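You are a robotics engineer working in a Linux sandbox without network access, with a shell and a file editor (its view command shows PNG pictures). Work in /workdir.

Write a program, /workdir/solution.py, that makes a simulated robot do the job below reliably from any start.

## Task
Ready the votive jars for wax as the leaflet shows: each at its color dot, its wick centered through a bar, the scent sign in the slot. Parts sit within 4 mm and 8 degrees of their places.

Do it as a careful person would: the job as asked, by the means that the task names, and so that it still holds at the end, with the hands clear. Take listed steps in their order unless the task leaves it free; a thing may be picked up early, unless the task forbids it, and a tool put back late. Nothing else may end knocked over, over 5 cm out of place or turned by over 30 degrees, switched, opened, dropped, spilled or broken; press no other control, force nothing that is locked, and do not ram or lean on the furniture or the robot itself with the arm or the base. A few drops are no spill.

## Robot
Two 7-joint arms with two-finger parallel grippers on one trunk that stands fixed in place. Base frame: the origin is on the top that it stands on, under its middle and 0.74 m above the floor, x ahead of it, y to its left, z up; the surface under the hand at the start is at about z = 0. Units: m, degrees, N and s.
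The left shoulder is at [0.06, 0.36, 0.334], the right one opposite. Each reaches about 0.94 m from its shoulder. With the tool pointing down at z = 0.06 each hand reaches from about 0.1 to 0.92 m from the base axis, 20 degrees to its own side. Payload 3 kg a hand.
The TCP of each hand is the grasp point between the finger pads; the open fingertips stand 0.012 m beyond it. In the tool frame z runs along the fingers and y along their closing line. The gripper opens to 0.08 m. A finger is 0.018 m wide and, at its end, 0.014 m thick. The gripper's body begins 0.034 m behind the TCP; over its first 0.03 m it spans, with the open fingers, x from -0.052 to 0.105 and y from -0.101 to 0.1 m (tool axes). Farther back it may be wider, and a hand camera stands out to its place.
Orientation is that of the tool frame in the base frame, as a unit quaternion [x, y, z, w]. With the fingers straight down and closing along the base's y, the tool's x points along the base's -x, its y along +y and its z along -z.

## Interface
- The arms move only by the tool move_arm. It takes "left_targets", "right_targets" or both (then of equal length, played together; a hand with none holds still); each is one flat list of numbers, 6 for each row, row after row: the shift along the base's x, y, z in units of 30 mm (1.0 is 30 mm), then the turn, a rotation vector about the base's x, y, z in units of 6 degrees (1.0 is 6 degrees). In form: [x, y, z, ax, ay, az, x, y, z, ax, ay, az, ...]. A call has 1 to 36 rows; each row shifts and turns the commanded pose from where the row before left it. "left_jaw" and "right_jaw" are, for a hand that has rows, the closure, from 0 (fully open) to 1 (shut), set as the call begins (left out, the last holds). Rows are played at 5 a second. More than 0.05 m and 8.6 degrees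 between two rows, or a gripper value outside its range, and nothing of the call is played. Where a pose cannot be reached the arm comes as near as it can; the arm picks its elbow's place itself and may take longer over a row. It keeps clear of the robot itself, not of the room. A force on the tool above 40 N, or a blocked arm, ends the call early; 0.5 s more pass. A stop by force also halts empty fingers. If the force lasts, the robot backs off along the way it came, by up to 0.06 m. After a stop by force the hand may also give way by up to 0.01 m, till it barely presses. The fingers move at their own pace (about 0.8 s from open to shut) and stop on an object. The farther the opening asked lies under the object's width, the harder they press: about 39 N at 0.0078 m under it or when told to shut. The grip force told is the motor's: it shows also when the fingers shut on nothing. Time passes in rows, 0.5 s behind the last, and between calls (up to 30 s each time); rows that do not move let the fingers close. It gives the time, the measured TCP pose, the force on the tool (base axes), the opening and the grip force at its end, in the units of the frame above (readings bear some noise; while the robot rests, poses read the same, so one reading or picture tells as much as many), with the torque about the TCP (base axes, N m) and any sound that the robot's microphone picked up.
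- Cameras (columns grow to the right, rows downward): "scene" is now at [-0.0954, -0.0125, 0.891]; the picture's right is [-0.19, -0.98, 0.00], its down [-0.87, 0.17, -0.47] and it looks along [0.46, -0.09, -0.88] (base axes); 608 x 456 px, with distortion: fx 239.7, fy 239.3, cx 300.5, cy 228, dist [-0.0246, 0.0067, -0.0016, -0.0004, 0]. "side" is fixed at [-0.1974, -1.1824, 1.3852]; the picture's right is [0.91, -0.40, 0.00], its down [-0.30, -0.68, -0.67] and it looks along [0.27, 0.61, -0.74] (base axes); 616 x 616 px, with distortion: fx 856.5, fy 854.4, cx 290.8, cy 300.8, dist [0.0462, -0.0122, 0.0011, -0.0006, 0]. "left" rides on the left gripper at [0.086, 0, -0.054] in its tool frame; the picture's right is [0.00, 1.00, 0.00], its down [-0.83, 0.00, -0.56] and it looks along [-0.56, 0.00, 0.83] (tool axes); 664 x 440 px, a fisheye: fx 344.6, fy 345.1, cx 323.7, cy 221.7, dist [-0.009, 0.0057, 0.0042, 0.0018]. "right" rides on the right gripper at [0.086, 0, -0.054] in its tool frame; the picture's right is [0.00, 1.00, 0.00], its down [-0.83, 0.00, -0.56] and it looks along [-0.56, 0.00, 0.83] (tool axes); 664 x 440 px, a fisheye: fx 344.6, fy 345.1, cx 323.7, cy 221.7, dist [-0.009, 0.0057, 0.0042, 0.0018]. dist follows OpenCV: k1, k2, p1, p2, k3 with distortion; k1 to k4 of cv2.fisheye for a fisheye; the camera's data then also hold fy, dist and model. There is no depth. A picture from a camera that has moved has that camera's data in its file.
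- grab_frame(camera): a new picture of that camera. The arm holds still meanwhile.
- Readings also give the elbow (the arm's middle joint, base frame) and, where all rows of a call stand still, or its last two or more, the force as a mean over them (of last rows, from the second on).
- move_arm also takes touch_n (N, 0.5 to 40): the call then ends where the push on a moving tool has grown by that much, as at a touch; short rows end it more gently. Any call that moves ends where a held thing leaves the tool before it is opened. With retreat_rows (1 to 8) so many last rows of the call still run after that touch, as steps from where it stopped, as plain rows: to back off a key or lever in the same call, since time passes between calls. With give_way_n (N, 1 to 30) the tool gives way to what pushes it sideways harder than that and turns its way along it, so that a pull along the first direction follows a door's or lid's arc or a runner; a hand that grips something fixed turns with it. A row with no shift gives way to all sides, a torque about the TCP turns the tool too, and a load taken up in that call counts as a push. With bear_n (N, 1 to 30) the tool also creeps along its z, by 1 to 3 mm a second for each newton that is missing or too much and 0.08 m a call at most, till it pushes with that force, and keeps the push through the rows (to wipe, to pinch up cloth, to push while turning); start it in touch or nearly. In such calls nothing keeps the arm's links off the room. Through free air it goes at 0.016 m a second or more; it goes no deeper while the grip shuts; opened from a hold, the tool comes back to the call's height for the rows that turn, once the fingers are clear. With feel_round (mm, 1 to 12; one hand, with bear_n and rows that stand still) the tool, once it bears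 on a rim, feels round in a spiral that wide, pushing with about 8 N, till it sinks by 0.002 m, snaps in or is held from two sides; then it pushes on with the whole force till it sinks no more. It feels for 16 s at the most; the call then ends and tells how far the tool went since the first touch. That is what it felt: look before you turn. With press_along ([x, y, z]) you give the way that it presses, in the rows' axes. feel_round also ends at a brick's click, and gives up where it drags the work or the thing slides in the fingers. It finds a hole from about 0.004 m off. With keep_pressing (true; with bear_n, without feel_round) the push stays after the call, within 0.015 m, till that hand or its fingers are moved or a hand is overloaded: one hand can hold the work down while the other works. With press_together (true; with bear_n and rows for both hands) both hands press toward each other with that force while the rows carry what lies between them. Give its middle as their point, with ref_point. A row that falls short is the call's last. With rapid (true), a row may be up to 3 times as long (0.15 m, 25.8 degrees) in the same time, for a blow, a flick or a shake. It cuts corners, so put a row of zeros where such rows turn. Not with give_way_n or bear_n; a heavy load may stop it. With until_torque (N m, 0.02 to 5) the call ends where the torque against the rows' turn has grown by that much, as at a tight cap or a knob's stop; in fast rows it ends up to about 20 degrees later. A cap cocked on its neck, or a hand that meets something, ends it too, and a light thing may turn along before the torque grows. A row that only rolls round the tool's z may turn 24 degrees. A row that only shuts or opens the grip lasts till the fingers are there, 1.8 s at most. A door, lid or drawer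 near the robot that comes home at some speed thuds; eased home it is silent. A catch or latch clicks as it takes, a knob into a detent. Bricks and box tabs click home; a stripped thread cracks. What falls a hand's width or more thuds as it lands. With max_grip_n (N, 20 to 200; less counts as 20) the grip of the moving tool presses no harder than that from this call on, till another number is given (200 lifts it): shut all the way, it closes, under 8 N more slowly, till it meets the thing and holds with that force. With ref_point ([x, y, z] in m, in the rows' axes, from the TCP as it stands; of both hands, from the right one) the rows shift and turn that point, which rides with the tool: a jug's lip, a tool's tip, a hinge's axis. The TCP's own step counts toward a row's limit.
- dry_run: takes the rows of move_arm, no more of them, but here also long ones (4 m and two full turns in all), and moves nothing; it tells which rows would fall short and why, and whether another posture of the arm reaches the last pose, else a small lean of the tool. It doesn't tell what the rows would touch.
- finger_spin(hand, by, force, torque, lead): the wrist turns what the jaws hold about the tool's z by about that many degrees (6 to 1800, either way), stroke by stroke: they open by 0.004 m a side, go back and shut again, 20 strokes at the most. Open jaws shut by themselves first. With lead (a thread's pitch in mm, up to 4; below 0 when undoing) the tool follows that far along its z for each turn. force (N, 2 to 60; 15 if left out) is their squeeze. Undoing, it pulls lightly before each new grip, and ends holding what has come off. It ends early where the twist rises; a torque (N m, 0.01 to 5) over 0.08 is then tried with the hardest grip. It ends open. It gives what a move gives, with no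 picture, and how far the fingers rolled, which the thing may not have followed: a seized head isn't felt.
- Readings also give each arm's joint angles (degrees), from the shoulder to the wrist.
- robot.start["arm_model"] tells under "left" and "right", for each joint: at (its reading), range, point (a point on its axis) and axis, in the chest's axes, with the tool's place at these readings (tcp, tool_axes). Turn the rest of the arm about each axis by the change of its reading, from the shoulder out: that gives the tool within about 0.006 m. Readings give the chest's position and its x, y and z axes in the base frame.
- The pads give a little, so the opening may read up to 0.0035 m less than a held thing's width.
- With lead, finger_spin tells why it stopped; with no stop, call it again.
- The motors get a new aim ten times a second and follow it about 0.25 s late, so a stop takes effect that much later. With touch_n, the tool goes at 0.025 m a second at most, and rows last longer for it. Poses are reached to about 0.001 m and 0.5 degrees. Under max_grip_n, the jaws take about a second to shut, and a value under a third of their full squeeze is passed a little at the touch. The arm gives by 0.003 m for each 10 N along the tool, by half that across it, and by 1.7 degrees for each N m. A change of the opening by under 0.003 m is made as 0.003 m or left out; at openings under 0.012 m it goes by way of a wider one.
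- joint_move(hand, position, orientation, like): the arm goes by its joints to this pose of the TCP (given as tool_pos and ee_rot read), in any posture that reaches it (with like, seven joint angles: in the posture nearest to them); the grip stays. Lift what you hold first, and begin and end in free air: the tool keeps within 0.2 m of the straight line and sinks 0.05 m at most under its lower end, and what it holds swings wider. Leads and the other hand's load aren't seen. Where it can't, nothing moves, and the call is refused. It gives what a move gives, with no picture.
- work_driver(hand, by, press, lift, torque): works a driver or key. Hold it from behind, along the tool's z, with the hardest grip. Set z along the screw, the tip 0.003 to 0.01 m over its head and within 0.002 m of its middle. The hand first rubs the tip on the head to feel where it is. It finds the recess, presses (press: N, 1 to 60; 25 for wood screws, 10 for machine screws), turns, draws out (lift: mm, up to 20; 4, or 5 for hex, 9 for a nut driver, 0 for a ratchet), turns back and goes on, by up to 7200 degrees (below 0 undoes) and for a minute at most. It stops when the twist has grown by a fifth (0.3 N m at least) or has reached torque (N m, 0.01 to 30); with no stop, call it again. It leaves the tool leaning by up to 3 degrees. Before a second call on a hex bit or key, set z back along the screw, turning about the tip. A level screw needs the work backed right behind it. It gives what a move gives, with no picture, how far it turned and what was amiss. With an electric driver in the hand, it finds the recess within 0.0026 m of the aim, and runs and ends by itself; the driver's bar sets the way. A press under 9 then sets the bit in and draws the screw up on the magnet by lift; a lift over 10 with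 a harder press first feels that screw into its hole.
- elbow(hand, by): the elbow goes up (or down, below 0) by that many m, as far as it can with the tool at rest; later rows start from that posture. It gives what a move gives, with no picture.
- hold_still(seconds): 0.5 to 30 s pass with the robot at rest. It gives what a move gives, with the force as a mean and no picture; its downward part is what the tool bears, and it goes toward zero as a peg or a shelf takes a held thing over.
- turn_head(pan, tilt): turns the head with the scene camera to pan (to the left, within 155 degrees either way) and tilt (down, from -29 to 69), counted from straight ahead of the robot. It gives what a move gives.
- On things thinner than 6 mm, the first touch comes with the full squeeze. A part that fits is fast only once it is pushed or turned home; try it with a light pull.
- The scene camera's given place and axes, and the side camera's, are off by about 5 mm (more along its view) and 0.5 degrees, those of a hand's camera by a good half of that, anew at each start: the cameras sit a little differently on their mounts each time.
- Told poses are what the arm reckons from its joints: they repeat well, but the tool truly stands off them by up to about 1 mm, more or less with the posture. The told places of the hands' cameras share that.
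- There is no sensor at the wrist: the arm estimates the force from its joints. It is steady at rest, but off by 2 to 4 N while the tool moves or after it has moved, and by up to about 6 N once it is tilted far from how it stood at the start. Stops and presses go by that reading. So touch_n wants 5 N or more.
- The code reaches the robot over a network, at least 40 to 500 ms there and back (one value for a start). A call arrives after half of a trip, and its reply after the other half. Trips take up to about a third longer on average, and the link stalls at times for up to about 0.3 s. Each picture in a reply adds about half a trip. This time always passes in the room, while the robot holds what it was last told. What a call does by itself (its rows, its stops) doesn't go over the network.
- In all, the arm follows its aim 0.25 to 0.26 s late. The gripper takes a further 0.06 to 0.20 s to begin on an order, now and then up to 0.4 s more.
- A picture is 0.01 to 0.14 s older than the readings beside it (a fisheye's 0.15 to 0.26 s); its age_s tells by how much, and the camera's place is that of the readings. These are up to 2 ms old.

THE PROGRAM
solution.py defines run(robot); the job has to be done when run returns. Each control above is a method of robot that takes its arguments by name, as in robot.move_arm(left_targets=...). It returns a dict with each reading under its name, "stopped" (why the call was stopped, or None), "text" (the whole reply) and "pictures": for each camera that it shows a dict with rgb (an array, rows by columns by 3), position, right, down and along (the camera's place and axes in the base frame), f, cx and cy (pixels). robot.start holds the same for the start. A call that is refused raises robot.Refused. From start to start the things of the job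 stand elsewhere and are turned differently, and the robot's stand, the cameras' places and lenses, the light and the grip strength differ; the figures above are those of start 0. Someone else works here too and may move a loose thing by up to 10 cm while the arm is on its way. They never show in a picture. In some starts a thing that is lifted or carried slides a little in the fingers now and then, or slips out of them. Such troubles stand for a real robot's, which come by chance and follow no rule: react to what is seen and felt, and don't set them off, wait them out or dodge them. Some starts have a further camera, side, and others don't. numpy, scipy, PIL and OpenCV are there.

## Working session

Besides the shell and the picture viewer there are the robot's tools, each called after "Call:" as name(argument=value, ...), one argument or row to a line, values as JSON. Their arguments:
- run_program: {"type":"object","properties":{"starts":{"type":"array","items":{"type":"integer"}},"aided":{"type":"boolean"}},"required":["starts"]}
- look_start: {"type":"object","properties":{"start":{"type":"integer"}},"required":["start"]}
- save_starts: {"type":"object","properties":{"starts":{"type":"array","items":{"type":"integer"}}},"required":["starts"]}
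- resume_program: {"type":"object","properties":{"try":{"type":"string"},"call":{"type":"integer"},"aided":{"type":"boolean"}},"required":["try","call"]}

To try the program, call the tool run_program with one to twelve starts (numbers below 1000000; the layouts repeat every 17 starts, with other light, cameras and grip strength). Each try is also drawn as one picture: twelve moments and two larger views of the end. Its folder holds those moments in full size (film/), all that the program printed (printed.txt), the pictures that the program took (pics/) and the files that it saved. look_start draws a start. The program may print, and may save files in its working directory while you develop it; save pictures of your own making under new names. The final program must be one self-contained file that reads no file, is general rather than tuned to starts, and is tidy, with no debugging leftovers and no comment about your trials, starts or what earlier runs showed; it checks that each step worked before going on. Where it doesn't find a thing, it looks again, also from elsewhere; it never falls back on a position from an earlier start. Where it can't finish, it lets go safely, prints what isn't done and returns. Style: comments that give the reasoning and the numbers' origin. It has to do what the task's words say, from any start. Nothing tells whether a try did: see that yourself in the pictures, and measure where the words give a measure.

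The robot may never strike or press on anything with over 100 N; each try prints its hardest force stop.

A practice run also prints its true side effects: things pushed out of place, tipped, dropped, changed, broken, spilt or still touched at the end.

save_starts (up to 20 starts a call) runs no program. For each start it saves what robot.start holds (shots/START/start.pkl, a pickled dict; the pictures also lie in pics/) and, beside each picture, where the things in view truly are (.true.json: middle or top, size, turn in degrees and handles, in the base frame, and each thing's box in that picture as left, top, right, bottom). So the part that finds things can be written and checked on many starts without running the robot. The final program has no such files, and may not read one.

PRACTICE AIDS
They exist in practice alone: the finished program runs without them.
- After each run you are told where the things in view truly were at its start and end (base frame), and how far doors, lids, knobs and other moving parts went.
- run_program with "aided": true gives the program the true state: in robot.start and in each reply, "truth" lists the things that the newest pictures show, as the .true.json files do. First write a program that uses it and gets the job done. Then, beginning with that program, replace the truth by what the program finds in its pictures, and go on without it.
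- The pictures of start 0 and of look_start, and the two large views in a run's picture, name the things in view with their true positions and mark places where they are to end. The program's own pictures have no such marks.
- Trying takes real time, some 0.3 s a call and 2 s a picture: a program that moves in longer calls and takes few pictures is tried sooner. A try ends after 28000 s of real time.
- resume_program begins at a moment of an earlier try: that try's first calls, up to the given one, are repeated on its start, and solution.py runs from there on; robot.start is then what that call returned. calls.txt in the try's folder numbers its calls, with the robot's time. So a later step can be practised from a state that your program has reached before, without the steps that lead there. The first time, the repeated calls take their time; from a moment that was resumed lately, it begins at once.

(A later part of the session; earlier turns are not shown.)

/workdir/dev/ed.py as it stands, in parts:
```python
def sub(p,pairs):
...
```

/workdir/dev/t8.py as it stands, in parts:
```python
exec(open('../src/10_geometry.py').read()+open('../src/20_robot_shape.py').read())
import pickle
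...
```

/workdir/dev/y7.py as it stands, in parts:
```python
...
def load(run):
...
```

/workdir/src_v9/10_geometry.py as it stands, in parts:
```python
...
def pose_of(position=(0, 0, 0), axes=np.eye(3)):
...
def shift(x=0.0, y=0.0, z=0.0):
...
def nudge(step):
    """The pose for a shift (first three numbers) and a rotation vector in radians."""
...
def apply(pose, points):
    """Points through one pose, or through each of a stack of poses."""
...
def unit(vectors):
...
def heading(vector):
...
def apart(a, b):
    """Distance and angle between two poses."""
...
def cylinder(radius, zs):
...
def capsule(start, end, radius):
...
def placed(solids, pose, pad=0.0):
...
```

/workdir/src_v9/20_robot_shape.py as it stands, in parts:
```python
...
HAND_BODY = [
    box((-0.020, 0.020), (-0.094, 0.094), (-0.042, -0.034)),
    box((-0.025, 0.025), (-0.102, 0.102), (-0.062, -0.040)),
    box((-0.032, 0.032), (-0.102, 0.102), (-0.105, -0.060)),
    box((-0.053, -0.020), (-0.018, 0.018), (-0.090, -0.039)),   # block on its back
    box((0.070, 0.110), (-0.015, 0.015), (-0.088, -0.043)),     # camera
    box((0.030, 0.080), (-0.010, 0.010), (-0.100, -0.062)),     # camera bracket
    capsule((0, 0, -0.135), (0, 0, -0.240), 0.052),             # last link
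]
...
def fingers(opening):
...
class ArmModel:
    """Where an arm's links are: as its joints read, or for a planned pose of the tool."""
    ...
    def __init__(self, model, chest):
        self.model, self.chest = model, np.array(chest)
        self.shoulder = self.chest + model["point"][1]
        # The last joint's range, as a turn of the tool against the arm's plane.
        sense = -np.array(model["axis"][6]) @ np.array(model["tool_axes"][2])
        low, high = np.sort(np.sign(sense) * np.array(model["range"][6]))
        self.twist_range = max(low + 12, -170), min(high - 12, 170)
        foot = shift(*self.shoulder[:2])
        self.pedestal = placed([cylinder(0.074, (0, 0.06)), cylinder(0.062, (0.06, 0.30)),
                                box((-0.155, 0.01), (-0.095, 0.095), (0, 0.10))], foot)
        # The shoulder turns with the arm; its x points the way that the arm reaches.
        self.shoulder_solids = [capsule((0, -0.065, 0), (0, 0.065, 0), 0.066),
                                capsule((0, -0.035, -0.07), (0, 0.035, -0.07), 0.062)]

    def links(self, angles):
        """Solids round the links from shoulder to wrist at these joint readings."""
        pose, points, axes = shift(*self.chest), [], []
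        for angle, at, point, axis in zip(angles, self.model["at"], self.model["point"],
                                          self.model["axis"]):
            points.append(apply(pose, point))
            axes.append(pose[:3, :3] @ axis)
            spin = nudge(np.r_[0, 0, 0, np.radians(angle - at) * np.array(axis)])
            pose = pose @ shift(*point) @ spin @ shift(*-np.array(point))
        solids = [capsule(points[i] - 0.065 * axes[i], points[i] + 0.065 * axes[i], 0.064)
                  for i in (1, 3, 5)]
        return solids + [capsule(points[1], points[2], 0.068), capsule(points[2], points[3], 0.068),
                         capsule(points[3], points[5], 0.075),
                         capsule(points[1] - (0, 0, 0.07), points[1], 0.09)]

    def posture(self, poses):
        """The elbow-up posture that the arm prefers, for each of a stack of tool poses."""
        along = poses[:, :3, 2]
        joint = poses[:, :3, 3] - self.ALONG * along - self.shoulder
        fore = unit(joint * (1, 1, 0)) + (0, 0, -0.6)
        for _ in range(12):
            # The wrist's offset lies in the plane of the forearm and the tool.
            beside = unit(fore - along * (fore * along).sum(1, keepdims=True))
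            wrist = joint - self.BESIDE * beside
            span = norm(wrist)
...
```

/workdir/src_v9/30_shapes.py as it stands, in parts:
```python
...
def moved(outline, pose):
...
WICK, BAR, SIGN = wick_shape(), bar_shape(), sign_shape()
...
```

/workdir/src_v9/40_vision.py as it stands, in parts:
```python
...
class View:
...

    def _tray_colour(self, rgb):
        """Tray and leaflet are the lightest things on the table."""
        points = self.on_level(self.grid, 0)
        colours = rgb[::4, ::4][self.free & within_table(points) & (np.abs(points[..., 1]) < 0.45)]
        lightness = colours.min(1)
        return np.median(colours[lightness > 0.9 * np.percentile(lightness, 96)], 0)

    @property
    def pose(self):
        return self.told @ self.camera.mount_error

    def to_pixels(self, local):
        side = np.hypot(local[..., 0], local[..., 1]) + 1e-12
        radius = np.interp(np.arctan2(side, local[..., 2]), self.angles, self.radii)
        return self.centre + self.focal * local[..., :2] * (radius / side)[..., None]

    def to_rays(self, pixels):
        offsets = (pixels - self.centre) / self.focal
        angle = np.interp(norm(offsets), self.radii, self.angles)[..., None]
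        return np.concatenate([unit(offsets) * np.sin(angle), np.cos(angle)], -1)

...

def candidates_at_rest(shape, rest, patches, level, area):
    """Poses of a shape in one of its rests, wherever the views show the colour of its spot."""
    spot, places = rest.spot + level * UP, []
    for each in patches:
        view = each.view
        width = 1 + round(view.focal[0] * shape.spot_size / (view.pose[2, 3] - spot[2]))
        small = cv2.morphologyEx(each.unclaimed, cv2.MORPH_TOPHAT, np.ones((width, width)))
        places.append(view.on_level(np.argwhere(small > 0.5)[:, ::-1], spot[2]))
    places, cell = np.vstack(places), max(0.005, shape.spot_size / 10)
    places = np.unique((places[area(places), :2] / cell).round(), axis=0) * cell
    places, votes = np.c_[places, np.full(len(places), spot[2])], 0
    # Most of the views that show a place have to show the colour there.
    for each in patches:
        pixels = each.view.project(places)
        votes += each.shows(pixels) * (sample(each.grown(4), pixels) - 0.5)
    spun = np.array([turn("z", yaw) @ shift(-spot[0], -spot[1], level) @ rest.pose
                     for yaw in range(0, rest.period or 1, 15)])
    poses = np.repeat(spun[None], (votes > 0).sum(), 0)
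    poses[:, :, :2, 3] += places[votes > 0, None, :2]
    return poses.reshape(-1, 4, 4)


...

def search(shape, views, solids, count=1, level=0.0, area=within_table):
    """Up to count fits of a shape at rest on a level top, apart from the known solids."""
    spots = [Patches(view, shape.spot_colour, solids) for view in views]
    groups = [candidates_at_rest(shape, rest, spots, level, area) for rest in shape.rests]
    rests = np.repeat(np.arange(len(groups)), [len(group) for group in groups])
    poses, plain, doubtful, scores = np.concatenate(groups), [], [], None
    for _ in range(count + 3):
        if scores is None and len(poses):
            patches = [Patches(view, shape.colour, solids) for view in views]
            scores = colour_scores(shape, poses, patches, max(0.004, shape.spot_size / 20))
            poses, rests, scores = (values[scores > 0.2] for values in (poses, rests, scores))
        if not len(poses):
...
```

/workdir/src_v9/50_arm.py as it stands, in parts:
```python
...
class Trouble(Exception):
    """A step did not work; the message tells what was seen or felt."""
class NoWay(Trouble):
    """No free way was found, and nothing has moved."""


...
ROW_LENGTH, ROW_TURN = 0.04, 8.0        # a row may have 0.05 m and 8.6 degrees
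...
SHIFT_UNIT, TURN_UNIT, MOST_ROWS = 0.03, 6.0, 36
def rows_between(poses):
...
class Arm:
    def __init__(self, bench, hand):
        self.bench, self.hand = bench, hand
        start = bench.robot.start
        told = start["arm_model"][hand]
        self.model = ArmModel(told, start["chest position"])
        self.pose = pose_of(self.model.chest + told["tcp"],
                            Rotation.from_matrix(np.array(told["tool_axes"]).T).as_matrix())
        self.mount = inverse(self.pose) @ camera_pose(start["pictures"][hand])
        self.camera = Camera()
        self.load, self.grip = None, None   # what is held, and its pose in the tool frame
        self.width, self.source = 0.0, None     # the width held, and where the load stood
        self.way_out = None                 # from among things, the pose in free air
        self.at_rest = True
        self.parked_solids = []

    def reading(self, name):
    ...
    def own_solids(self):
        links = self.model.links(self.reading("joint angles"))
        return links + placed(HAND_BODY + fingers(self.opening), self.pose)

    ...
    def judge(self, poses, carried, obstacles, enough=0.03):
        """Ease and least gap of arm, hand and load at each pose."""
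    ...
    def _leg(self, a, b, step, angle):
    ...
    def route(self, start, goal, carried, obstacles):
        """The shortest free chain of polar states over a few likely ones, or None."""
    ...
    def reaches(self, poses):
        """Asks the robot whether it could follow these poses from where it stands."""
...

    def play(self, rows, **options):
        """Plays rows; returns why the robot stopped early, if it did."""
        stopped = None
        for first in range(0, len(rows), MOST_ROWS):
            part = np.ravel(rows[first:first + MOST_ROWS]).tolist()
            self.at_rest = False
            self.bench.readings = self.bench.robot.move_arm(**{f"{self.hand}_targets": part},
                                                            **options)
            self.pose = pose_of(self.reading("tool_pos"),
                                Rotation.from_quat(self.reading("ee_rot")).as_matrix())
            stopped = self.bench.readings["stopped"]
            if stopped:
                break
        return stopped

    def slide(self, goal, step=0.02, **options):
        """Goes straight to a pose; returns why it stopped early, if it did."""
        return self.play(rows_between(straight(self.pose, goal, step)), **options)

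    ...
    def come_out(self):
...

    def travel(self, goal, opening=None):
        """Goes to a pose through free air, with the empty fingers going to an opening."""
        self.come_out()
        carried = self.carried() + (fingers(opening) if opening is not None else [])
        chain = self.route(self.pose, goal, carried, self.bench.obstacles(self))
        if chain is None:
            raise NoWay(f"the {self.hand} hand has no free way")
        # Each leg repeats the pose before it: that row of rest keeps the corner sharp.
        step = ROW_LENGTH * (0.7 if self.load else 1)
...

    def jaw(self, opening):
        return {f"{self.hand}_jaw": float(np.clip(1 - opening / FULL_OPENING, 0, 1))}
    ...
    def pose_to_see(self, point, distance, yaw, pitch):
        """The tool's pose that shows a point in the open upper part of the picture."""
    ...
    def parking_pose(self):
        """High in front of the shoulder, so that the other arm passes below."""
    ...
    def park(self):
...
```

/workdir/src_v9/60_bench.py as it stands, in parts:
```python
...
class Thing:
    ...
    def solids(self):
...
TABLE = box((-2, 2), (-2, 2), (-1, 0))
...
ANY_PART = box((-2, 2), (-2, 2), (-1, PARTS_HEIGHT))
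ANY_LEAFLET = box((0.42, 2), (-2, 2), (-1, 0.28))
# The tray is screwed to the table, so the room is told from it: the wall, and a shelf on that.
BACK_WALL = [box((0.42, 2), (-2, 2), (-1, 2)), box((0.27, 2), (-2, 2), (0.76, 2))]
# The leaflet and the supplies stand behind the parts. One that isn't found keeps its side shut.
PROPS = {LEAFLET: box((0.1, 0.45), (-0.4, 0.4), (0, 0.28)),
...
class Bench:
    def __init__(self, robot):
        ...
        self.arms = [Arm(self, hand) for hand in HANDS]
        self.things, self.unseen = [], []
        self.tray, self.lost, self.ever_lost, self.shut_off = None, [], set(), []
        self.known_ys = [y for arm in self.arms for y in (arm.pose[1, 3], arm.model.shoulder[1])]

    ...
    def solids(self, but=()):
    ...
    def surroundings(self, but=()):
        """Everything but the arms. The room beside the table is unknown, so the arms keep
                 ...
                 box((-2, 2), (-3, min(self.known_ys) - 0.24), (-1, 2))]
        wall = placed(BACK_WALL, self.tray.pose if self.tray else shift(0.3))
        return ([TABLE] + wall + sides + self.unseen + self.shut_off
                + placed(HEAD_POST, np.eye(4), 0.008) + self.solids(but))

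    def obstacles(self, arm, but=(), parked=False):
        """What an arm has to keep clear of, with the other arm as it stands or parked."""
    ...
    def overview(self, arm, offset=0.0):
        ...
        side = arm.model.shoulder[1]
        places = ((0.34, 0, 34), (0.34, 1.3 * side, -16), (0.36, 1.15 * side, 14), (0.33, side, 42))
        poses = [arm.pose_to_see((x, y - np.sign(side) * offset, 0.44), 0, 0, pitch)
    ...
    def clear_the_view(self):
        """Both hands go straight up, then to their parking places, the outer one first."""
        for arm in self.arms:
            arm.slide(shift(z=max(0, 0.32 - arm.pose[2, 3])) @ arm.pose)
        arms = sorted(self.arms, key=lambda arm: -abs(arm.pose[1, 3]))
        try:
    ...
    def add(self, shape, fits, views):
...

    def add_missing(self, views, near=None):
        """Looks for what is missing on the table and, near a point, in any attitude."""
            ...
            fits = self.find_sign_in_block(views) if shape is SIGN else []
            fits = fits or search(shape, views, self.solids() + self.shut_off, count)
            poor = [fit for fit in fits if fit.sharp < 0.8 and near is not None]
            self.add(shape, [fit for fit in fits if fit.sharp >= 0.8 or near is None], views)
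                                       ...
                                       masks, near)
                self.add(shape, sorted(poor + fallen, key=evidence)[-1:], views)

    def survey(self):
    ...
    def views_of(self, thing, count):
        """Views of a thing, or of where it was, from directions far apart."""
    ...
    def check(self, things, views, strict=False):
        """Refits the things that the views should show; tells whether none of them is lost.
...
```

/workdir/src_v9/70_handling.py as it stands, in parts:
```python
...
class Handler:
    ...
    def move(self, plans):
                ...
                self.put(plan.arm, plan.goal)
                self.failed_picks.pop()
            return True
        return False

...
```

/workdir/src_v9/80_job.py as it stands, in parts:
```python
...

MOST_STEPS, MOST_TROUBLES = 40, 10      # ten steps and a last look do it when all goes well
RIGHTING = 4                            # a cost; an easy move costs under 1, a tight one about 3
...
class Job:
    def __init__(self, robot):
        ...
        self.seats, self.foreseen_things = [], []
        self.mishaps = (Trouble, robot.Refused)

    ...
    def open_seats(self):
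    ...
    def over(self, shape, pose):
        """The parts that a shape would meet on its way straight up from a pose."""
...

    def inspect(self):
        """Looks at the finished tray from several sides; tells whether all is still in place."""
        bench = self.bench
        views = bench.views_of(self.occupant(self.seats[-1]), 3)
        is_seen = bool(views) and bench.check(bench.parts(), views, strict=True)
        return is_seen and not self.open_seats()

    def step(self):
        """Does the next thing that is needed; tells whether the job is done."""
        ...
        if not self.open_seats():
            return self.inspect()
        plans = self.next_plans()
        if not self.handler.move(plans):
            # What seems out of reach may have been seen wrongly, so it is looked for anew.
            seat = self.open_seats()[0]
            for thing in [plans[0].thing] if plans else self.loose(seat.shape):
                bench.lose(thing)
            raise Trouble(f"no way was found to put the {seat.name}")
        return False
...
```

```bash
cd /workdir/dev; python3 - <<'E'
import pickle,glob,numpy as np
np.set_printoptions(suppress=True,linewidth=200,precision=2)
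for s in range(17):
    st=pickle.load(open(f'/workdir/shots/{s}/start.pkl','rb'))
    print(s,np.round(st['left_joint angles']),np.array(st['left_tool_pos']),np.round(st['right_joint angles']),np.array(st['right_tool_pos']))
print(st['arm_model']['left']['range'])
E
ls /workdir/shots
```

```text
0 [ 37.  23.   0. 100.  -0.  57.  37.] [ 0.58 -0.03  0.25] [ 13. -47. -38. 165. -31.  59.   3.] [ 0.35 -0.47  0.25]
1 [ 36.   2.   5. 116.  -0.  63.  40.] [ 0.48 -0.    0.34] [-22. -28.   1. 148.   0.  59. -21.] [ 0.42 -0.5   0.32]
2 [34. 32. -2. 87.  1. 62. 33.] [ 0.65 -0.02  0.24] [-28. -30.   5. 162.   3.  49. -26.] [ 0.37 -0.49  0.25]
3 [ 14.  13.   7. 104.  -2.  63.  21.] [0.64 0.14 0.31] [  0.   2.   1. 126.   0.  52.   1.] [ 0.6  -0.35  0.27]
4 [ 24.   2.   5. 118.  -0.  60.  29.] [0.54 0.09 0.32] [  3. -25.   3. 145.   1.  60.   5.] [ 0.46 -0.32  0.33]
5 [ 27.   6.   4. 110.  -1.  64.  32.] [0.56 0.05 0.34] [  1.  20.  -1. 105.   0.  55.  -0.] [ 0.69 -0.36  0.24]
6 [  4. -15.   3. 142.   1.  52.   6.] [0.5  0.31 0.28] [ 11.   6.   5. 110.  -1.  65.  17.] [ 0.62 -0.2   0.34]
7 [ 12. -12.   8. 137.   2.  55.  18.] [0.5  0.21 0.3 ] [ -9. -13.  26. 142.   7.  50.  11.] [ 0.49 -0.23  0.26]
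8 [  9.  12.   5. 115.  -1.  53.  14.] [0.63 0.23 0.25] [  5.  -5.   5. 139.   1.  46.  10.] [ 0.53 -0.27  0.24]
9 [ 24.  14.   4. 110.  -1.  56.  29.] [0.6  0.08 0.27] [  1. -31.  -0. 149.   0.  62.   1.] [ 0.43 -0.35  0.33]
10 [-19. -21.   2. 141.   1.  60. -18.] [0.47 0.48 0.33] [ 43.  15.   4. 111.  -1.  55.  48.] [0.48 0.08 0.26]
11 [32. 21.  5. 98. -2. 61. 38.] [ 0.59 -0.03  0.28] [  5. -46. -12. 164. -10.  62.   1.] [ 0.36 -0.4   0.29]
12 [-28. -41.   1. 158.   1.  64. -27.] [0.35 0.5  0.32] [ 38.  10.   5. 118.  -1.  52.  43.] [0.48 0.03 0.25]
13 [ 18.  11.   4. 117.  -1.  51.  23.] [0.6  0.14 0.25] [  4.   8.   2. 118.  -0.  54.   6.] [ 0.63 -0.3   0.27]
14 [ 24.  18.   5. 102.  -2.  60.  30.] [0.62 0.05 0.28] [ -5.  -2.   0. 129.   0.  53.  -4.] [ 0.57 -0.4   0.28]
15 [11. 14.  4. 99. -1. 67. 16.] [0.67 0.2  0.34] [  1.  -1.   0. 134.   0.  47.   1.] [ 0.56 -0.35  0.25]
16 [ 33.  12.   4. 111.  -1.  56.  37.] [0.54 0.   0.28] [-18. -31.   0. 147.   0.  64. -18.] [ 0.42 -0.48  0.35]
[[-164.0, 164.0], [-99.0, 99.0], [-164.0, 164.0], [6.0, 174.0], [-164.0, 164.0], [-33.0, 179.0], [-209.0, 119.0]]
0
1
10
106
107
11
12
13
14
15
16
17
2
3
4
5
51
6
68
69
7
70
71
72
73
74
75
76
77
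78
79
8
80
81
82
83
84
85
9
```

```bash
cd /workdir/dev; python3 - <<'E'
from ed import sub
sub('20_robot_shape.py',[
("capsule((0, 0, -0.135), (0, 0, -0.240), 0.052),             # last link","capsule((0, 0, -0.135), (0, 0, -0.252), 0.052),             # last link"),
("""        self.shoulder = self.chest + model["point"][1]
""","""        self.shoulder = self.chest + model["point"][1]
        self.tool = pose_of(model["tcp"],
                            Rotation.from_matrix(np.array(model["tool_axes"]).T).as_matrix())
"""),
(("    def links(self, angles):","        solids = [capsule(points[i] - 0.065"),
'''    def chain(self, angles):
        """At these joint readings: the tool's pose, a point on each joint's axis, and the axes."""
        pose, points, axes = shift(*self.chest), [], []
        for angle, at, point, axis in zip(angles, self.model["at"], self.model["point"],
                                          self.model["axis"]):
            points.append(apply(pose, point))
            axes.append(pose[:3, :3] @ axis)
            spin = nudge(np.r_[0, 0, 0, np.radians(angle - at) * np.array(axis)])
            pose = pose @ shift(*point) @ spin @ shift(*-np.array(point))
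        return pose @ self.tool, np.array(points), np.array(axes)

    def jacobian(self, angles):
        tool, points, axes = self.chain(angles)
        return np.hstack([np.cross(axes, tool[:3, 3] - points), axes]).T

    def follow(self, angles, pose):
        """The joint angles at a pose nearby. Like the robot, it moves the joints least."""
        for _ in range(2):
            tool = self.chain(angles)[0]
            miss = np.r_[(pose - tool)[:3, 3],
                         Rotation.from_matrix(pose[:3, :3] @ tool[:3, :3].T).as_rotvec()]
            angles = angles + np.degrees(np.linalg.pinv(self.jacobian(angles), 0.005) @ miss)
        return angles

    def winding(self, angles):
        """How far the arm has crept from the elbow-up posture; 1 is as much as plans allow for.

        That is the elbow 0.07 m aside, or the upper arm rolled half way to flipping over.
        """
        _, points, _ = self.chain(angles)
        aside = np.cross(unit((points[4] - points[1]) * (1, 1, 0)), points[3] - points[1])[2]
        return max(abs(aside) / 0.07, abs(angles[2]) / 45)

    def unwound(self, angles):
        """The least wound posture for the same pose of the tool, within 20 degrees a joint."""
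        pose, idle = self.chain(angles)[0], np.linalg.svd(self.jacobian(angles))[2][-1]
        return min((self.follow(angles + step * idle / np.abs(idle).max(), pose)
                    for step in range(-20, 21, 4)), key=self.winding)

    def links(self, angles):
        """Solids round the links from shoulder to wrist at these joint readings."""
        _, points, axes = self.chain(angles)
'''),
("""The elbow-up posture that the arm prefers, for each""","""The elbow-up posture that the arm is kept in, for each"""),
])
sub('50_arm.py',[
('"""No free way was found, and nothing has moved."""','"""No free way was found; the hand has touched nothing."""'),
(("        told = start[\"arm_model\"][hand]","        self.mount = "),
'''        self.model = ArmModel(start["arm_model"][hand], start["chest position"])
        self.pose = shift(*self.model.chest) @ self.model.tool
'''),
('''    @property
    def opening(self):''','''    @property
    def angles(self):
        return np.array(self.reading("joint angles"))

    @property
    def opening(self):'''),
('''        links = self.model.links(self.reading("joint angles"))
        return links + placed(HAND_BODY + fingers(self.opening), self.pose)''',
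'''        return self.model.links(self.angles) + placed(HAND_BODY + fingers(self.opening), self.pose)'''),
('''self.model.links(self.reading("joint angles"))
        screens += placed(other''','''self.model.links(self.angles)
        screens += placed(other'''),
(("    def play(self, rows","    def slide("),
'''    def order(self, control, **arguments):
        """Has the robot move this arm; returns why it stopped early, if it did."""
        self.bench.readings, self.at_rest = control(**arguments), False
        self.pose = pose_of(self.reading("tool_pos"),
                            Rotation.from_quat(self.reading("ee_rot")).as_matrix())
        return self.bench.readings["stopped"]

    def play(self, rows, **options):
        for first in range(0, len(rows), MOST_ROWS):
            part = {f"{self.hand}_targets": np.ravel(rows[first:first + MOST_ROWS]).tolist()}
            stopped = self.order(self.bench.robot.move_arm, **part, **options)
            if stopped:
                return stopped
        return None

    def unwind(self):
        """Brings the elbow back up, in steps so small that the tool stays within 3 mm."""
        place = dict(position=self.pose[:3, 3].tolist(),
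                     orientation=Rotation.from_matrix(self.pose[:3, :3]).as_quat().tolist())
        with contextlib.suppress(self.bench.robot.Refused):
            for _ in range(6):
                like = self.model.unwound(self.angles)
                note('unwind', self.hand, self.angles, round(self.model.winding(self.angles), 2), np.round(like, 1), np.array(self.reading('tool_pos')))
                if (self.model.winding(like) > self.model.winding(self.angles) - 0.2
                        or self.order(self.bench.robot.joint_move, hand=self.hand,
                                      like=like.tolist(), **place)):
                    break

'''),
(("    def travel(self, goal","    def jaw("),
'''    def stretch(self, poses):
        """How many of the poses the arm can follow before it has to be unwound."""
        postures = itertools.accumulate(poses, self.model.follow, initial=self.angles)
        allowed = max(1, self.model.winding(self.angles) + 0.5)
        return sum(1 for _ in itertools.takewhile(
            lambda angles: self.model.winding(angles) < allowed, postures)) - 1

    def travel(self, goal, opening=None):
        """Goes to a pose through free air, with the empty fingers going to an opening."""
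        self.come_out()
        carried = self.carried() + (fingers(opening) if opening is not None else [])
        chain = self.route(self.pose, goal, carried, self.bench.obstacles(self))
        if chain is None:
            raise NoWay(f"the {self.hand} hand has no free way")
        # Each leg repeats the pose before it: that row of rest keeps the corner sharp.
        step = ROW_LENGTH * (0.7 if self.load else 1)
        poses = np.concatenate([self._leg(a, b, step, ROW_TURN) for a, b in zip(chain, chain[1:])])
        reached, stopped = 0, None
        while reached < len(poses) - 1 and not stopped:
            if self.stretch(poses[reached + 1:]) < len(poses) - 1 - reached:
                self.unwind()
            part = poses[reached + 1:][:max(3, self.stretch(poses[reached + 1:]))]
            if not self.reaches(part):
                raise NoWay(f"the {self.hand} arm would fall short")
            stopped = self.play(rows_between(np.concatenate([[self.pose], part])),
                                **({} if opening is None else self.jaw(opening)))
            reached += len(part)
        distance, angle = apart(self.pose, goal)
        if stopped:
            self.back_off(poses[:reached + 1])
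        if stopped or distance > 0.008 or angle > 3:
            raise Trouble(f"the {self.hand} hand ended {1000 * distance:.0f} mm and "
                          f"{angle:.0f} degrees off its goal ({stopped or 'no stop'})")

    def back_off(self, poses):
        """Goes back along a way that something unknown has barred, and shuns that place."""
        index = np.argmin([np.hypot(distance, angle / 200)
                           for distance, angle in (apart(pose, self.pose) for pose in poses)])
        self.bench.shunned.append(cylinder(0.03, (-0.1, 0)).at(poses[index:index + 2][-1]))
        for pose in poses[:index][::-1][:2]:
            self.slide(pose)

'''),
])
sub('60_bench.py',[
(("# The tray is screwed to the table","# The leaflet and the supplies"),
'''# The tray is screwed to the table, so the room is told from it, with 0.01 to 0.02 m to spare:
# the walls behind and to the left, and a shelf with its brackets on the one behind.
WALLS = [box((0.42, 2), (-2, 2), (-1, 2)), box((-2, 2), (0.80, 2), (-1, 2)),
         box((0.27, 2), (-2, 2), (0.645, 2))]
# Parts are sought well inside the table's edges, which look like wicks before the pale walls.
WORK_AREA = box((-0.38, 0.38), (-0.62, 0.62), (-1, 1))
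'''),
('''        self.things, self.unseen = [], []
        self.tray, self.lost, self.ever_lost, self.shut_off = None, [], set(), []
''','''        self.tray, self.things, self.lost, self.ever_lost = None, [], [], set()
        # Room kept out of: where unseen parts may be, props not found, and places bumped into.
        self.unseen, self.shut_off, self.shunned = [], [], []
'''),
('''        wall = placed(BACK_WALL, self.tray.pose if self.tray else shift(0.3))
        return ([TABLE] + wall + sides + self.unseen + self.shut_off
''','''        walls = placed(WALLS, self.tray.pose if self.tray else shift(0.3))
        return ([TABLE] + walls + sides + self.unseen + self.shut_off + self.shunned
'''),
('''        """Both hands go straight up, then to their parking places, the outer one first."""
        for arm in self.arms:
            arm.slide(shift(z=max(0, 0.32 - arm.pose[2, 3])) @ arm.pose)
''','''        """Both hands rise over the leaflet, come out from under the shelf, and park."""
        for arm in self.arms:
            arm.slide(shift(z=max(0, 0.32 - arm.pose[2, 3])) @ arm.pose)
            arm.slide(shift(x=min(0, 0.48 - arm.pose[0, 3])) @ arm.pose)
'''),
('''            fits = fits or search(shape, views, self.solids() + self.shut_off, count)
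''','''            fits = fits or search(shape, views, self.solids() + self.shut_off, count,
                                  area=self.in_work_area)
'''),
('''                self.add(shape, sorted(poor + fallen, key=evidence)[-1:], views)
''','''                fallen = [fit for fit in fallen if self.in_work_area(fit.pose[:3, 3])]
                self.add(shape, sorted(poor + fallen, key=evidence)[-1:], views)
'''),
('''    def add_missing(self, views, near=None):''','''    def in_work_area(self, points):
        return WORK_AREA.at(self.tray.pose).distance(points) < 0

    def add_missing(self, views, near=None):'''),
])
sub('70_handling.py',[
('''                self.failed_picks.pop()
''','''                self.failed_picks.pop()
                self.bench.shunned.clear()
''')])
sub('40_vision.py',[
("def candidates_at_rest(shape, rest, patches, level, area):","def candidates_at_rest(shape, rest, patches, area):"),
("spot, places = rest.spot + level * UP, []","spot, places = rest.spot, []"),
("shift(-spot[0], -spot[1], level) @ rest.pose","shift(*-spot[:2]) @ rest.pose"),
("def search(shape, views, solids, count=1, level=0.0, area=within_table):","def search(shape, views, solids, count=1, area=within_table):"),
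("at rest on a level top, apart","at rest on the table, apart"),
("candidates_at_rest(shape, rest, spots, level, area)","candidates_at_rest(shape, rest, spots, area)"),
])
E
grep -n "level" ../src/*.py | grep -v on_level; cat > k5.py <<'E'
# feasibility of overview/calibration poses for the tray's places
import sys,pickle,glob,numpy as np,json
src=''.join(open(f).read() for f in sorted(glob.glob('/workdir/src/*.py')))
exec(src)
def note(*a): pass
np.set_printoptions(suppress=True,linewidth=200,precision=3)
st=pickle.load(open('/workdir/shots/0/start.pkl','rb'))
class R: start=st
for tx,ty in ((None,None),(0.2994,0),(0.3494,0),(0.3494,-0.22),(0.3494,0.28),(0.2994,0.1)):
    b=Bench(R); b.unseen=[ANY_PART,ANY_LEAFLET]
    if tx: b.tray=Thing(TRAY,shift(tx,ty))
    for arm in b.arms:
        side=arm.model.shoulder[1]
        obs=b.surroundings()
        out=[]
        for off in (0,0.12,-0.1):
            poses=np.array([arm.pose_to_see((x,y-np.sign(side)*off,0.44),0,0,p) for x,y,p in ((0.34, 0, 34), (float(sys.argv[1]), 1.3 * side, -16), (0.36, 1.15 * side, 14), (0.33, side, 42))])
            e,g=arm.judge(poses,HAND_BODY+fingers(0),obs,0.05); out.append(g*1000)
        print(tx,ty,arm.hand,np.round(out).astype(int).tolist(),'park',arm.judge(arm.parking_pose[None],HAND_BODY,obs,0.1)[1],end=' ')
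        if tx:
            middle = apply(b.tray.pose, (0, 0, TRAY_TOP))
            reach, inward = heading(middle - arm.model.shoulder), -np.sign(arm.model.shoulder[1])
            poses=np.array([arm.pose_to_see(middle, 0.27, reach + inward * yaw, pitch) for yaw, pitch in ((-60, 30), (0, 0), (60, 30), (120, 20))])
            b.unseen=[ANY_PART]; e,g=arm.judge(poses,HAND_BODY+fingers(0),b.surroundings(),0.05); print('cal',np.round(g*1000),e.round(1),end=''); b.unseen=[ANY_PART,ANY_LEAFLET]
        print()
E
python3 k5.py 0.34; python3 k5.py 0.30
```

```text
../src/40_vision.py:371:    """The slack of a thing that lies on a level top, whose height the arm tells to 1 mm."""
../src/40_vision.py:405:    """The level fit, unless it is poor, the thing touches another, and a leaning fit is better."""
../src/50_arm.py:88:        # Fingers at most 80 degrees from straight down, closing within 28 degrees of level.
None None left [[49, -1, 33, 50], [49, 50, 33, 50], [49, -93, -39, 7]] park [0.032] 
None None right [[50, 50, 35, 50], [50, 50, 35, 50], [50, 44, 35, 50]] park [0.032] 
0.2994 0 left [[48, -1, 33, 50], [48, 50, 33, 50], [48, -93, -39, 7]] park [0.031] cal [50. 50. 50. 50.] [1. 1. 1. 1.]
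0.2994 0 right [[50, 50, 34, 50], [50, 50, 34, 50], [50, 44, 34, 50]] park [0.031] cal [50. 50. 50. 50.] [1. 1. 1. 1.]
0.3494 0 left [[50, -1, 50, 50], [50, 50, 50, 50], [50, -93, -39, 7]] park [0.079] cal [50. 50. 50. 50.] [1. 1. 1. 1.]
0.3494 0 right [[50, 50, 50, 50], [50, 50, 50, 50], [50, 44, 50, 50]] park [0.081] cal [50. 50. 50. 50.] [1. 1. 1. 1.]
0.3494 -0.22 left [[50, -1, 50, 50], [50, 50, 50, 50], [50, -83, -29, 7]] park [0.079] cal [50. 50. 50. 50.] [0.7 1.  0.6 1. ]
0.3494 -0.22 right [[50, 50, 50, 50], [50, 50, 50, 50], [50, 44, 50, 50]] park [0.081] cal [50. 50. 50. 50.] [ 1.  -0.5  1.  -0.3]
0.3494 0.28 left [[50, -1, 50, 50], [50, 50, 50, 50], [50, -93, -39, 7]] park [0.079] cal [50. 37. 50. 25.] [ 1.  -0.9  1.  -0.7]
0.3494 0.28 right [[50, 50, 50, 50], [50, 50, 50, 50], [50, 44, 50, 50]] park [0.081] cal [50. 50. 49. 50.] [-0.4  1.  -0.4  1. ]
0.2994 0.1 left [[48, -1, 33, 50], [48, 50, 33, 50], [48, -93, -39, 7]] park [0.031] cal [50. 32. 50. 50.] [1.  0.1 1.  0.3]
0.2994 0.1 right [[50, 50, 34, 50], [50, 50, 34, 50], [50, 44, 34, 50]] park [0.031] cal [50. 50. 50. 50.] [1. 1. 1. 1.]
None None left [[49, -1, 33, 50], [49, 50, 33, 50], [49, -93, -39, 7]] park [0.032] 
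None None right [[50, 50, 35, 50], [50, 50, 35, 50], [50, 44, 35, 50]] park [0.032] 
0.2994 0 left [[48, -1, 33, 50], [48, 50, 33, 50], [48, -93, -39, 7]] park [0.031] cal [50. 50. 50. 50.] [1. 1. 1. 1.]
0.2994 0 right [[50, 50, 34, 50], [50, 50, 34, 50], [50, 44, 34, 50]] park [0.031] cal [50. 50. 50. 50.] [1. 1. 1. 1.]
0.3494 0 left [[50, -1, 50, 50], [50, 50, 50, 50], [50, -93, -39, 7]] park [0.079] cal [50. 50. 50. 50.] [1. 1. 1. 1.]
0.3494 0 right [[50, 50, 50, 50], [50, 50, 50, 50], [50, 44, 50, 50]] park [0.081] cal [50. 50. 50. 50.] [1. 1. 1. 1.]
0.3494 -0.22 left [[50, -1, 50, 50], [50, 50, 50, 50], [50, -83, -29, 7]] park [0.079] cal [50. 50. 50. 50.] [0.7 1.  0.6 1. ]
0.3494 -0.22 right [[50, 50, 50, 50], [50, 50, 50, 50], [50, 44, 50, 50]] park [0.081] cal [50. 50. 50. 50.] [ 1.  -0.5  1.  -0.3]
0.3494 0.28 left [[50, -1, 50, 50], [50, 50, 50, 50], [50, -93, -39, 7]] park [0.079] cal [50. 37. 50. 25.] [ 1.  -0.9  1.  -0.7]
0.3494 0.28 right [[50, 50, 50, 50], [50, 50, 50, 50], [50, 44, 50, 50]] park [0.081] cal [50. 50. 49. 50.] [-0.4  1.  -0.4  1. ]
0.2994 0.1 left [[48, -1, 33, 50], [48, 50, 33, 50], [48, -93, -39, 7]] park [0.031] cal [50. 32. 50. 50.] [1.  0.1 1.  0.3]
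0.2994 0.1 right [[50, 50, 34, 50], [50, 50, 34, 50], [50, 44, 34, 50]] park [0.031] cal [50. 50. 50. 50.] [1. 1. 1. 1.]
```

```bash
cd /workdir/dev; python3 - <<'E'
from ed import sub
sub('60_bench.py',[("places = ((0.34, 0, 34), (0.34, 1.3 * side, -16), (0.36, 1.15 * side, 14), (0.33, side, 42))",
"places = ((0.34, 0, 34), (0.34, 1.25 * side, -16), (0.36, 1.15 * side, 14), (0.33, side, 42))")])
sub('80_job.py',[
(("    def inspect(self):","    def step(self):"),
'''    def inspect(self):
        """Looks at the tray from several sides; tells whether all on it is still in place."""
        seated = [thing for thing in map(self.occupant, self.seats) if thing]
        views = self.bench.views_of(self.bench.tray, 3)
        return (bool(views) and self.bench.check(seated, views, strict=True)
                and len(self.seats) - len(self.open_seats()) == len(seated))

'''),
('''            return self.inspect()
        plans''','''            return self.inspect()
        # The sign would be in the way of mending anything, so the rest is inspected first.
        if self.open_seats()[0].shape is not SIGN:
            self.is_ready_for_sign = False
        elif not self.is_ready_for_sign:
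            self.is_ready_for_sign = self.inspect()
            return False
        plans'''),
('''        self.mishaps = (Trouble''','''        self.is_ready_for_sign = False
        self.mishaps = (Trouble'''),
("# ten steps and a last look do it when all goes well","# ten moves and two looks do it when all goes well"),
])
E
cat e8.py; cat e9.py; cat e10.py
```

```text
def drop(job,shape,pose,tag):
    b,h=job.bench,job.handler
    things=[t for t in job.loose(shape) if t in b.on_table()]
    for plan in h.plans(things,[pose])[:5]:
        try:
            if not h.take(plan): b.find_lost(); return
        except NoWay: continue
        h.bring_over(plan.arm,pose)
        t=plan.arm.load; h.let_go(plan.arm); t.pose=shift(z=-t.pose[2,3])@t.pose; b.things.remove(t)
        for a in b.arms: a.rise_clear()
        b.unseen=[ANY_PART]; n=len(SPY.log); b.views_of(t,4); b.unseen=[]
        DROPS.append(dict(tag=tag,first=n,last=len(SPY.log),shape=shape.name,pose=t.pose,things=[(x.shape.name,x.pose) for x in b.things],cams={a.hand:(a.camera.mount_error,a.camera.white) for a in b.arms}))
        key=KEYS.get(shape.name,shape.name.split()[0]); T=min([x for x in SPY.truth if key in x['name']] or [None],key=lambda x:x and norm(t.middle-x['centre']))
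        note('DROP',tag,T)
        if T: b.shut_off.append(cylinder(0.05,(0,T['foot_top_z'][1])).at(shift(*T['centre'][:2])))
        return
    note('DROP none',tag)
DROPS=[]
def scenario(job):
    b=job.bench; job.seats=seats_on(*b.survey()); T=b.tray.pose; y=T[1,3]
    def at(x,y,z,yaw=0,tilt=0,about=0): return T@shift(x,y,z)@turn('z',about)@turn('y',tilt)@turn('z',yaw)
    A,G,B=[JARS[c] for c in COLOURS]
    if y<-0.1:
        for _ in range(3): job.step()
        L=[(WICK,at(0.008,0.1,0.06,0,20,90),'wick in jar'),(WICK,at(-0.04,0.05,0.05,0,20,-90),'wick tray front'),(WICK,at(0.05,-0.05,0.06,0,25,200),'wick tray back'),
           (BAR,at(0.0,-0.115,0.1,30,10),'bar on jar'),(BAR,at(0.02,0.01,0.11,20,35),'bar into jar'),(BAR,at(-0.06,-0.03,0.05,20),'bar tray edge'),(SIGN,at(0.05,0.09,0.07,90),'sign tray')]
    else:
        L=[(A,at(0.014,0.1,0.04),'jar half recess'),(G,at(-0.056,0,0.04),'jar tray edge'),(B,at(0.03,-0.05,0.05,0,15),'jar tray top'),
           (WICK,at(0.04,-0.12,0.05,0,25,180),'wick bare tray'),(WICK,at(-0.05,-0.13,0.05,0,10,0),'wick edge'),(WICK,at(-0.03,0.21,0.06),'wick table'),
           (BAR,at(0.05,0.04,0.06,80),'bar tray'),(BAR,at(0.0,-0.16,0.06,80),'bar end'),(SIGN,at(-0.1,0.1,0.05,90),'sign table')]
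    for shape,pose,tag in L:
        try: drop(job,shape,pose,tag)
        except Trouble as e:
            note('TROUBLE',tag,e)
            for a in b.arms:
                if a.load: t=a.load; job.handler.let_go(a); b.things.remove(t)
def run(robot):
    global SPY,JOB
    np.set_printoptions(suppress=True,linewidth=200)
    SPY=Spy(robot); JOB=job=Job(SPY)
    try: scenario(job)
    finally:
        open('notes.txt','w').write('\n'.join(NOTES)+'\n')
        pickle.dump(SPY.log,open('log.pkl','wb')); pickle.dump(DROPS,open('drops.pkl','wb'))

RES=[]; CFG={}
_way=way_into_slot
def way_into_slot(end,lean):
    T=_way(end,CFG['lean'])
    return T
_lower=Handler.lower
def lower(self,arm,aim,rise):
    CFG['tries']+=1
    if arm.load.shape is SIGN and self.bench.is_over_tray(aim[:3,3]):
        g=shift(*inverse(arm.grip)[:3,3]); arm.grip=arm.grip@g@CFG['err']@inverse(g); CFG['err']=np.eye(4)
    return _lower(self,arm,aim,rise)
Handler.lower=lower
_feel=Arm.feel_down
def feel(self,poses):
    CFG['dips']+=len(poses)==3; return _feel(self,poses)
Arm.feel_down=feel
def run(robot):
    global SPY,JOB
    np.set_printoptions(suppress=True,linewidth=200)
    SPY=Spy(robot); JOB=job=Job(SPY); b=job.bench; h=job.handler
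    rng=np.random.default_rng(int(abs(robot.start['left_tool_pos'][0])*1e4))
    try:
        job.seats=seats_on(*b.survey()); seat=job.seats[-1]
        for k in range(24):
            if k%2==0: e=rng.normal(size=3)*(0.0010,0.7,0.9)
            CFG.update(lean=(4,7,4,10)[k%4],swing=k%2,err=shift(e[0])@turn('z',e[1])@turn('y',e[2]),tries=0,dips=0)
            if k and T and T[0]['tilt']>3: b.check(b.all(SIGN),b.views_of(b.all(SIGN)[0],3),strict=True)
            if b.lost: b.find_lost()
            sign=b.all(SIGN)[0]
            P=h.plans([sign],[seat.pose]); P=[p for p in P if abs((inverse(sign.pose)@p.pick)[0,3])>0.02] or P
            try: h.move(P)
            except Trouble as t:
                note('TROUBLE',t)
                for a in b.arms:
                    if a.load: h.empty_hand(a)
            T=[t for t in SPY.truth if 'scent sign' in t['name']]
            note('RES',k,'lean',CFG['lean'],'swing',CFG['swing'],e*(1000,1,1),'tries',CFG['tries'],'dips',CFG['dips'],'tilt',T and T[0]['tilt'],T and T[0]['centre'][2],P[0].arm.hand)
        job.stand_clear()
    finally:
        open('notes.txt','w').write('\n'.join(NOTES)+'\n')

CFG={}
_take=Handler.take
def take(self,plan):
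    ok=_take(self,plan)
    if ok and plan.thing.shape is WICK:
        a=plan.arm; a.grip=inverse(a.pose)@shift(z=CFG['z'])@a.pose@turn('y',CFG['r'])@a.grip
    return ok
Handler.take=take
_lower=Handler.lower
def lower(self,arm,aim,rise):
    s=_lower(self,arm,aim,rise)
    if arm.load.shape is WICK:
        arm.look(); T=min([t for t in SPY.truth if 'tabbed' in t['name']],key=lambda t:norm(aim[:3,3]-t['centre']))
        CFG['log'].append((round(float(s)*1000,1),T['centre'][2],T['tilt']))
    return s
Handler.lower=lower
def run(robot):
    global SPY,JOB
    np.set_printoptions(suppress=True,linewidth=200)
    SPY=Spy(robot); JOB=job=Job(SPY); b=job.bench; h=job.handler
    rng=np.random.default_rng(int(abs(robot.start['left_tool_pos'][0])*1e4))
    try:
        job.seats=seats_on(*b.survey()); js,ws=job.seats[1],job.seats[4]
        while not job.occupant(js):
            if b.lost: b.find_lost()
            h.move(h.plans(b.all(js.shape),[js.pose]))
        for k in range(20):
            CFG.update(z=(0.003,0.005,0.007,0.01)[k%4],r=round(rng.normal()*1.5,1),log=[])
            if b.lost: b.find_lost()
            w=min(b.all(WICK),key=lambda t:norm(t.middle-ws.pose[:3,3]))
            try: h.move(h.plans([w],[ws.pose]))
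            except Trouble as t:
                note('TROUBLE',t)
                for a in b.arms:
                    if a.load: h.empty_hand(a)
            T=min([t for t in SPY.truth if 'tabbed' in t['name']],key=lambda t:norm(ws.pose[:3,3]-t['centre']))
            note('RES',k,CFG['z'],CFG['r'],CFG['log'],'end',T['centre'],T['tilt'])
        job.stand_clear()
    finally:
        open('notes.txt','w').write('\n'.join(NOTES)+'\n')
```

```bash
cd /workdir/dev; python3 - <<'E'
from ed import sub
sub('80_job.py',[
('''        views = self.bench.views_of(self.bench.tray, 3)
''','''        latest = [thing for thing in seated if thing.shape is seated[-1].shape]
        views = self.bench.views_of(latest[len(latest) // 2], 3)
''')])
E
bash build.sh
```

```text
(no output)
```

Call:
run_program(
  starts=[106,107,69,79],
  aided=true,
)

```text
start 106: the program ran to its end; ended at 536 s after 378 calls; force stops 0; side effects: none; picture: runs/046_start106/film.png
truly, at the start (base frame, m): amber votive jar middle [0.233, 0.163, 0.031], turned -153.0 degrees; tabbed wick middle [0.229, -0.251, 0.045], turned -54.0 degrees; wick bar middle [0.354, -0.253, 0.007], turned -5.0 degrees; green votive jar middle [0.441, 0.281, 0.031], turned -145.0 degrees; tabbed wick middle [0.171, -0.226, 0.045], turned -71.0 degrees; wick bar middle [0.332, -0.348, 0.007], turned 12.0 degrees; blue votive jar middle [0.257, 0.293, 0.031], turned -28.0 degrees; tabbed wick middle [0.331, -0.397, 0.045], turned -124.0 degrees; wick bar middle [0.547, -0.39, 0.007], turned 177.0 degrees; scent sign middle [0.463, -0.292, 0.038], turned -88.0 degrees; leaflet middle [0.595, 0.003, 0.133], turned -98.0 degrees; sign block middle [0.463, -0.292, 0.013], turned -88.0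 degrees; scent oil tin middle [0.699, -0.52, 0.055], turned 0.0 degrees
truly, at the end (base frame, m): amber votive jar middle [0.349, 0.079, 0.041], turned -92.0 degrees; tabbed wick middle [0.35, 0.08, 0.063], turned -58.0 degrees; wick bar middle [0.349, -0.12, 0.075], turned 0.0 degrees; green votive jar middle [0.349, -0.019, 0.041], turned -146.0 degrees; tabbed wick middle [0.349, -0.12, 0.063], turned -76.0 degrees; wick bar middle [0.35, 0.079, 0.075], turned 0.0 degrees; blue votive jar middle [0.349, -0.119, 0.041], turned -13.0 degrees; tabbed wick middle [0.35, -0.02, 0.063], turned -142.0 degrees; wick bar middle [0.349, -0.021, 0.075], turned -180.0 degrees; scent sign middle [0.407, -0.019, 0.04], turned -90.0 degrees

start 107: the program ran to its end; ended at 514 s after 372 calls; force stops 0; side effects: none; picture: runs/046_start107/film.png
truly, at the start (base frame, m): amber votive jar middle [0.295, 0.233, 0.031], turned 83.0 degrees; tabbed wick middle [0.186, -0.185, 0.045], turned -123.0 degrees; wick bar middle [0.373, -0.229, 0.007], turned -19.0 degrees; green votive jar middle [0.428, 0.224, 0.031], turned 39.0 degrees; tabbed wick middle [0.248, -0.253, 0.045], turned -62.0 degrees; wick bar middle [0.336, -0.282, 0.007], turned -1.0 degrees; blue votive jar middle [0.105, 0.237, 0.031], turned -134.0 degrees; tabbed wick middle [0.123, -0.241, 0.045], turned -63.0 degrees; wick bar middle [0.345, -0.382, 0.007], turned -170.0 degrees; scent sign middle [0.45, -0.324, 0.038], turned -81.0 degrees; scent oil tin middle [0.699, -0.52, 0.055], turned 0.0 degrees; leaflet middle [0.591, -0.086, 0.133], turned -91.0 degrees; sign block middle [0.45, -0.324, 0.013], turned -81.0 degrees; soy wax box middle [0.689, 0.48, 0.07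], turned -84.0 degrees
truly, at the end (base frame, m): amber votive jar middle [0.349, 0.079, 0.041], turned 127.0 degrees; tabbed wick middle [0.35, 0.079, 0.063], turned -127.0 degrees; wick bar middle [0.35, 0.079, 0.075], turned 0.0 degrees; green votive jar middle [0.349, -0.02, 0.041], turned 39.0 degrees; tabbed wick middle [0.349, -0.119, 0.063], turned -64.0 degrees; wick bar middle [0.35, -0.12, 0.075], turned 0.0 degrees; blue votive jar middle [0.349, -0.12, 0.041], turned 136.0 degrees; tabbed wick middle [0.35, -0.019, 0.063], turned -49.0 degrees; wick bar middle [0.349, -0.02, 0.075], turned -180.0 degrees; scent sign middle [0.407, -0.021, 0.04], turned -90.0 degrees

start 69: the program ran to its end; ended at 606 s after 396 calls; force stops 0; side effects: none; picture: runs/046_start69/film.png
truly, at the start (base frame, m): amber votive jar middle [0.169, -0.034, 0.031], turned 176.0 degrees; tabbed wick middle [0.183, -0.389, 0.045], turned -88.0 degrees; wick bar middle [0.484, -0.375, 0.007], turned 22.0 degrees; green votive jar middle [0.515, 0.101, 0.031], turned 23.0 degrees; tabbed wick middle [0.381, -0.517, 0.045], turned -88.0 degrees; wick bar middle [0.324, -0.464, 0.007], turned 14.0 degrees; blue votive jar middle [0.106, 0.154, 0.031], turned 42.0 degrees; tabbed wick middle [0.221, -0.458, 0.045], turned -86.0 degrees; wick bar middle [0.565, -0.509, 0.007], turned -80.0 degrees; scent sign middle [0.462, -0.492, 0.038], turned -82.0 degrees; leaflet middle [0.645, -0.22, 0.133], turned -91.0 degrees; sign block middle [0.462, -0.492, 0.013], turned -82.0 degrees; soy wax box middle [0.689, 0.28, 0.07], turned -84.0 degrees; scent oil tin middle [0.699, -0.72, 0.055], turned 0.0 degrees
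truly, at the end (base frame, m): amber votive jar middle [0.349, -0.121, 0.041], turned 176.0 degrees; tabbed wick middle [0.35, -0.32, 0.063], turned -86.0 degrees; wick bar middle [0.35, -0.22, 0.075], turned 0.0 degrees; green votive jar middle [0.349, -0.221, 0.041], turned 23.0 degrees; tabbed wick middle [0.349, -0.22, 0.063], turned -82.0 degrees; wick bar middle [0.349, -0.121, 0.075], turned 0.0 degrees; blue votive jar middle [0.349, -0.319, 0.041], turned 0.0 degrees; tabbed wick middle [0.35, -0.12, 0.063], turned -114.0 degrees; wick bar middle [0.349, -0.32, 0.075], turned 0.0 degrees; scent sign middle [0.408, -0.221, 0.04], turned -90.0 degrees

start 79: the program ran to its end; ended at 616 s after 388 calls; force stops 0; side effects: none; picture: runs/046_start79/film.png
truly, at the start (base frame, m): amber votive jar middle [0.257, 0.135, 0.031], turned -116.0 degrees; tabbed wick middle [0.24, -0.262, 0.045], turned -62.0 degrees; wick bar middle [0.174, -0.183, 0.007], turned 20.0 degrees; green votive jar middle [0.296, 0.305, 0.031], turned 88.0 degrees; tabbed wick middle [0.308, -0.407, 0.045], turned -104.0 degrees; wick bar middle [0.334, -0.326, 0.007], turned 143.0 degrees; blue votive jar middle [0.096, 0.208, 0.031], turned 112.0 degrees; tabbed wick middle [0.242, -0.341, 0.045], turned -105.0 degrees; wick bar middle [0.261, -0.502, 0.007], turned 154.0 degrees; scent sign middle [0.44, -0.376, 0.038], turned -100.0 degrees; leaflet middle [0.548, -0.042, 0.133], turned -72.0 degrees; sign block middle [0.44, -0.376, 0.013], turned -100.0 degrees; scent oil tin middle [0.649, -0.57, 0.055], turned 0.0 degrees
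truly, at the end (base frame, m): amber votive jar middle [0.299, 0.03, 0.041], turned -116.0 degrees; tabbed wick middle [0.299, -0.07, 0.063], turned -67.0 degrees; wick bar middle [0.3, -0.07, 0.075], turned 0.0 degrees; green votive jar middle [0.3, -0.07, 0.041], turned 88.0 degrees; tabbed wick middle [0.3, 0.031, 0.063], turned -133.0 degrees; wick bar middle [0.3, -0.17, 0.075], turned -180.0 degrees; blue votive jar middle [0.3, -0.17, 0.041], turned 112.0 degrees; tabbed wick middle [0.3, -0.17, 0.063], turned -112.0 degrees; wick bar middle [0.3, 0.029, 0.075], turned 180.0 degrees; scent sign middle [0.358, -0.069, 0.04], turned -90.0 degrees
```

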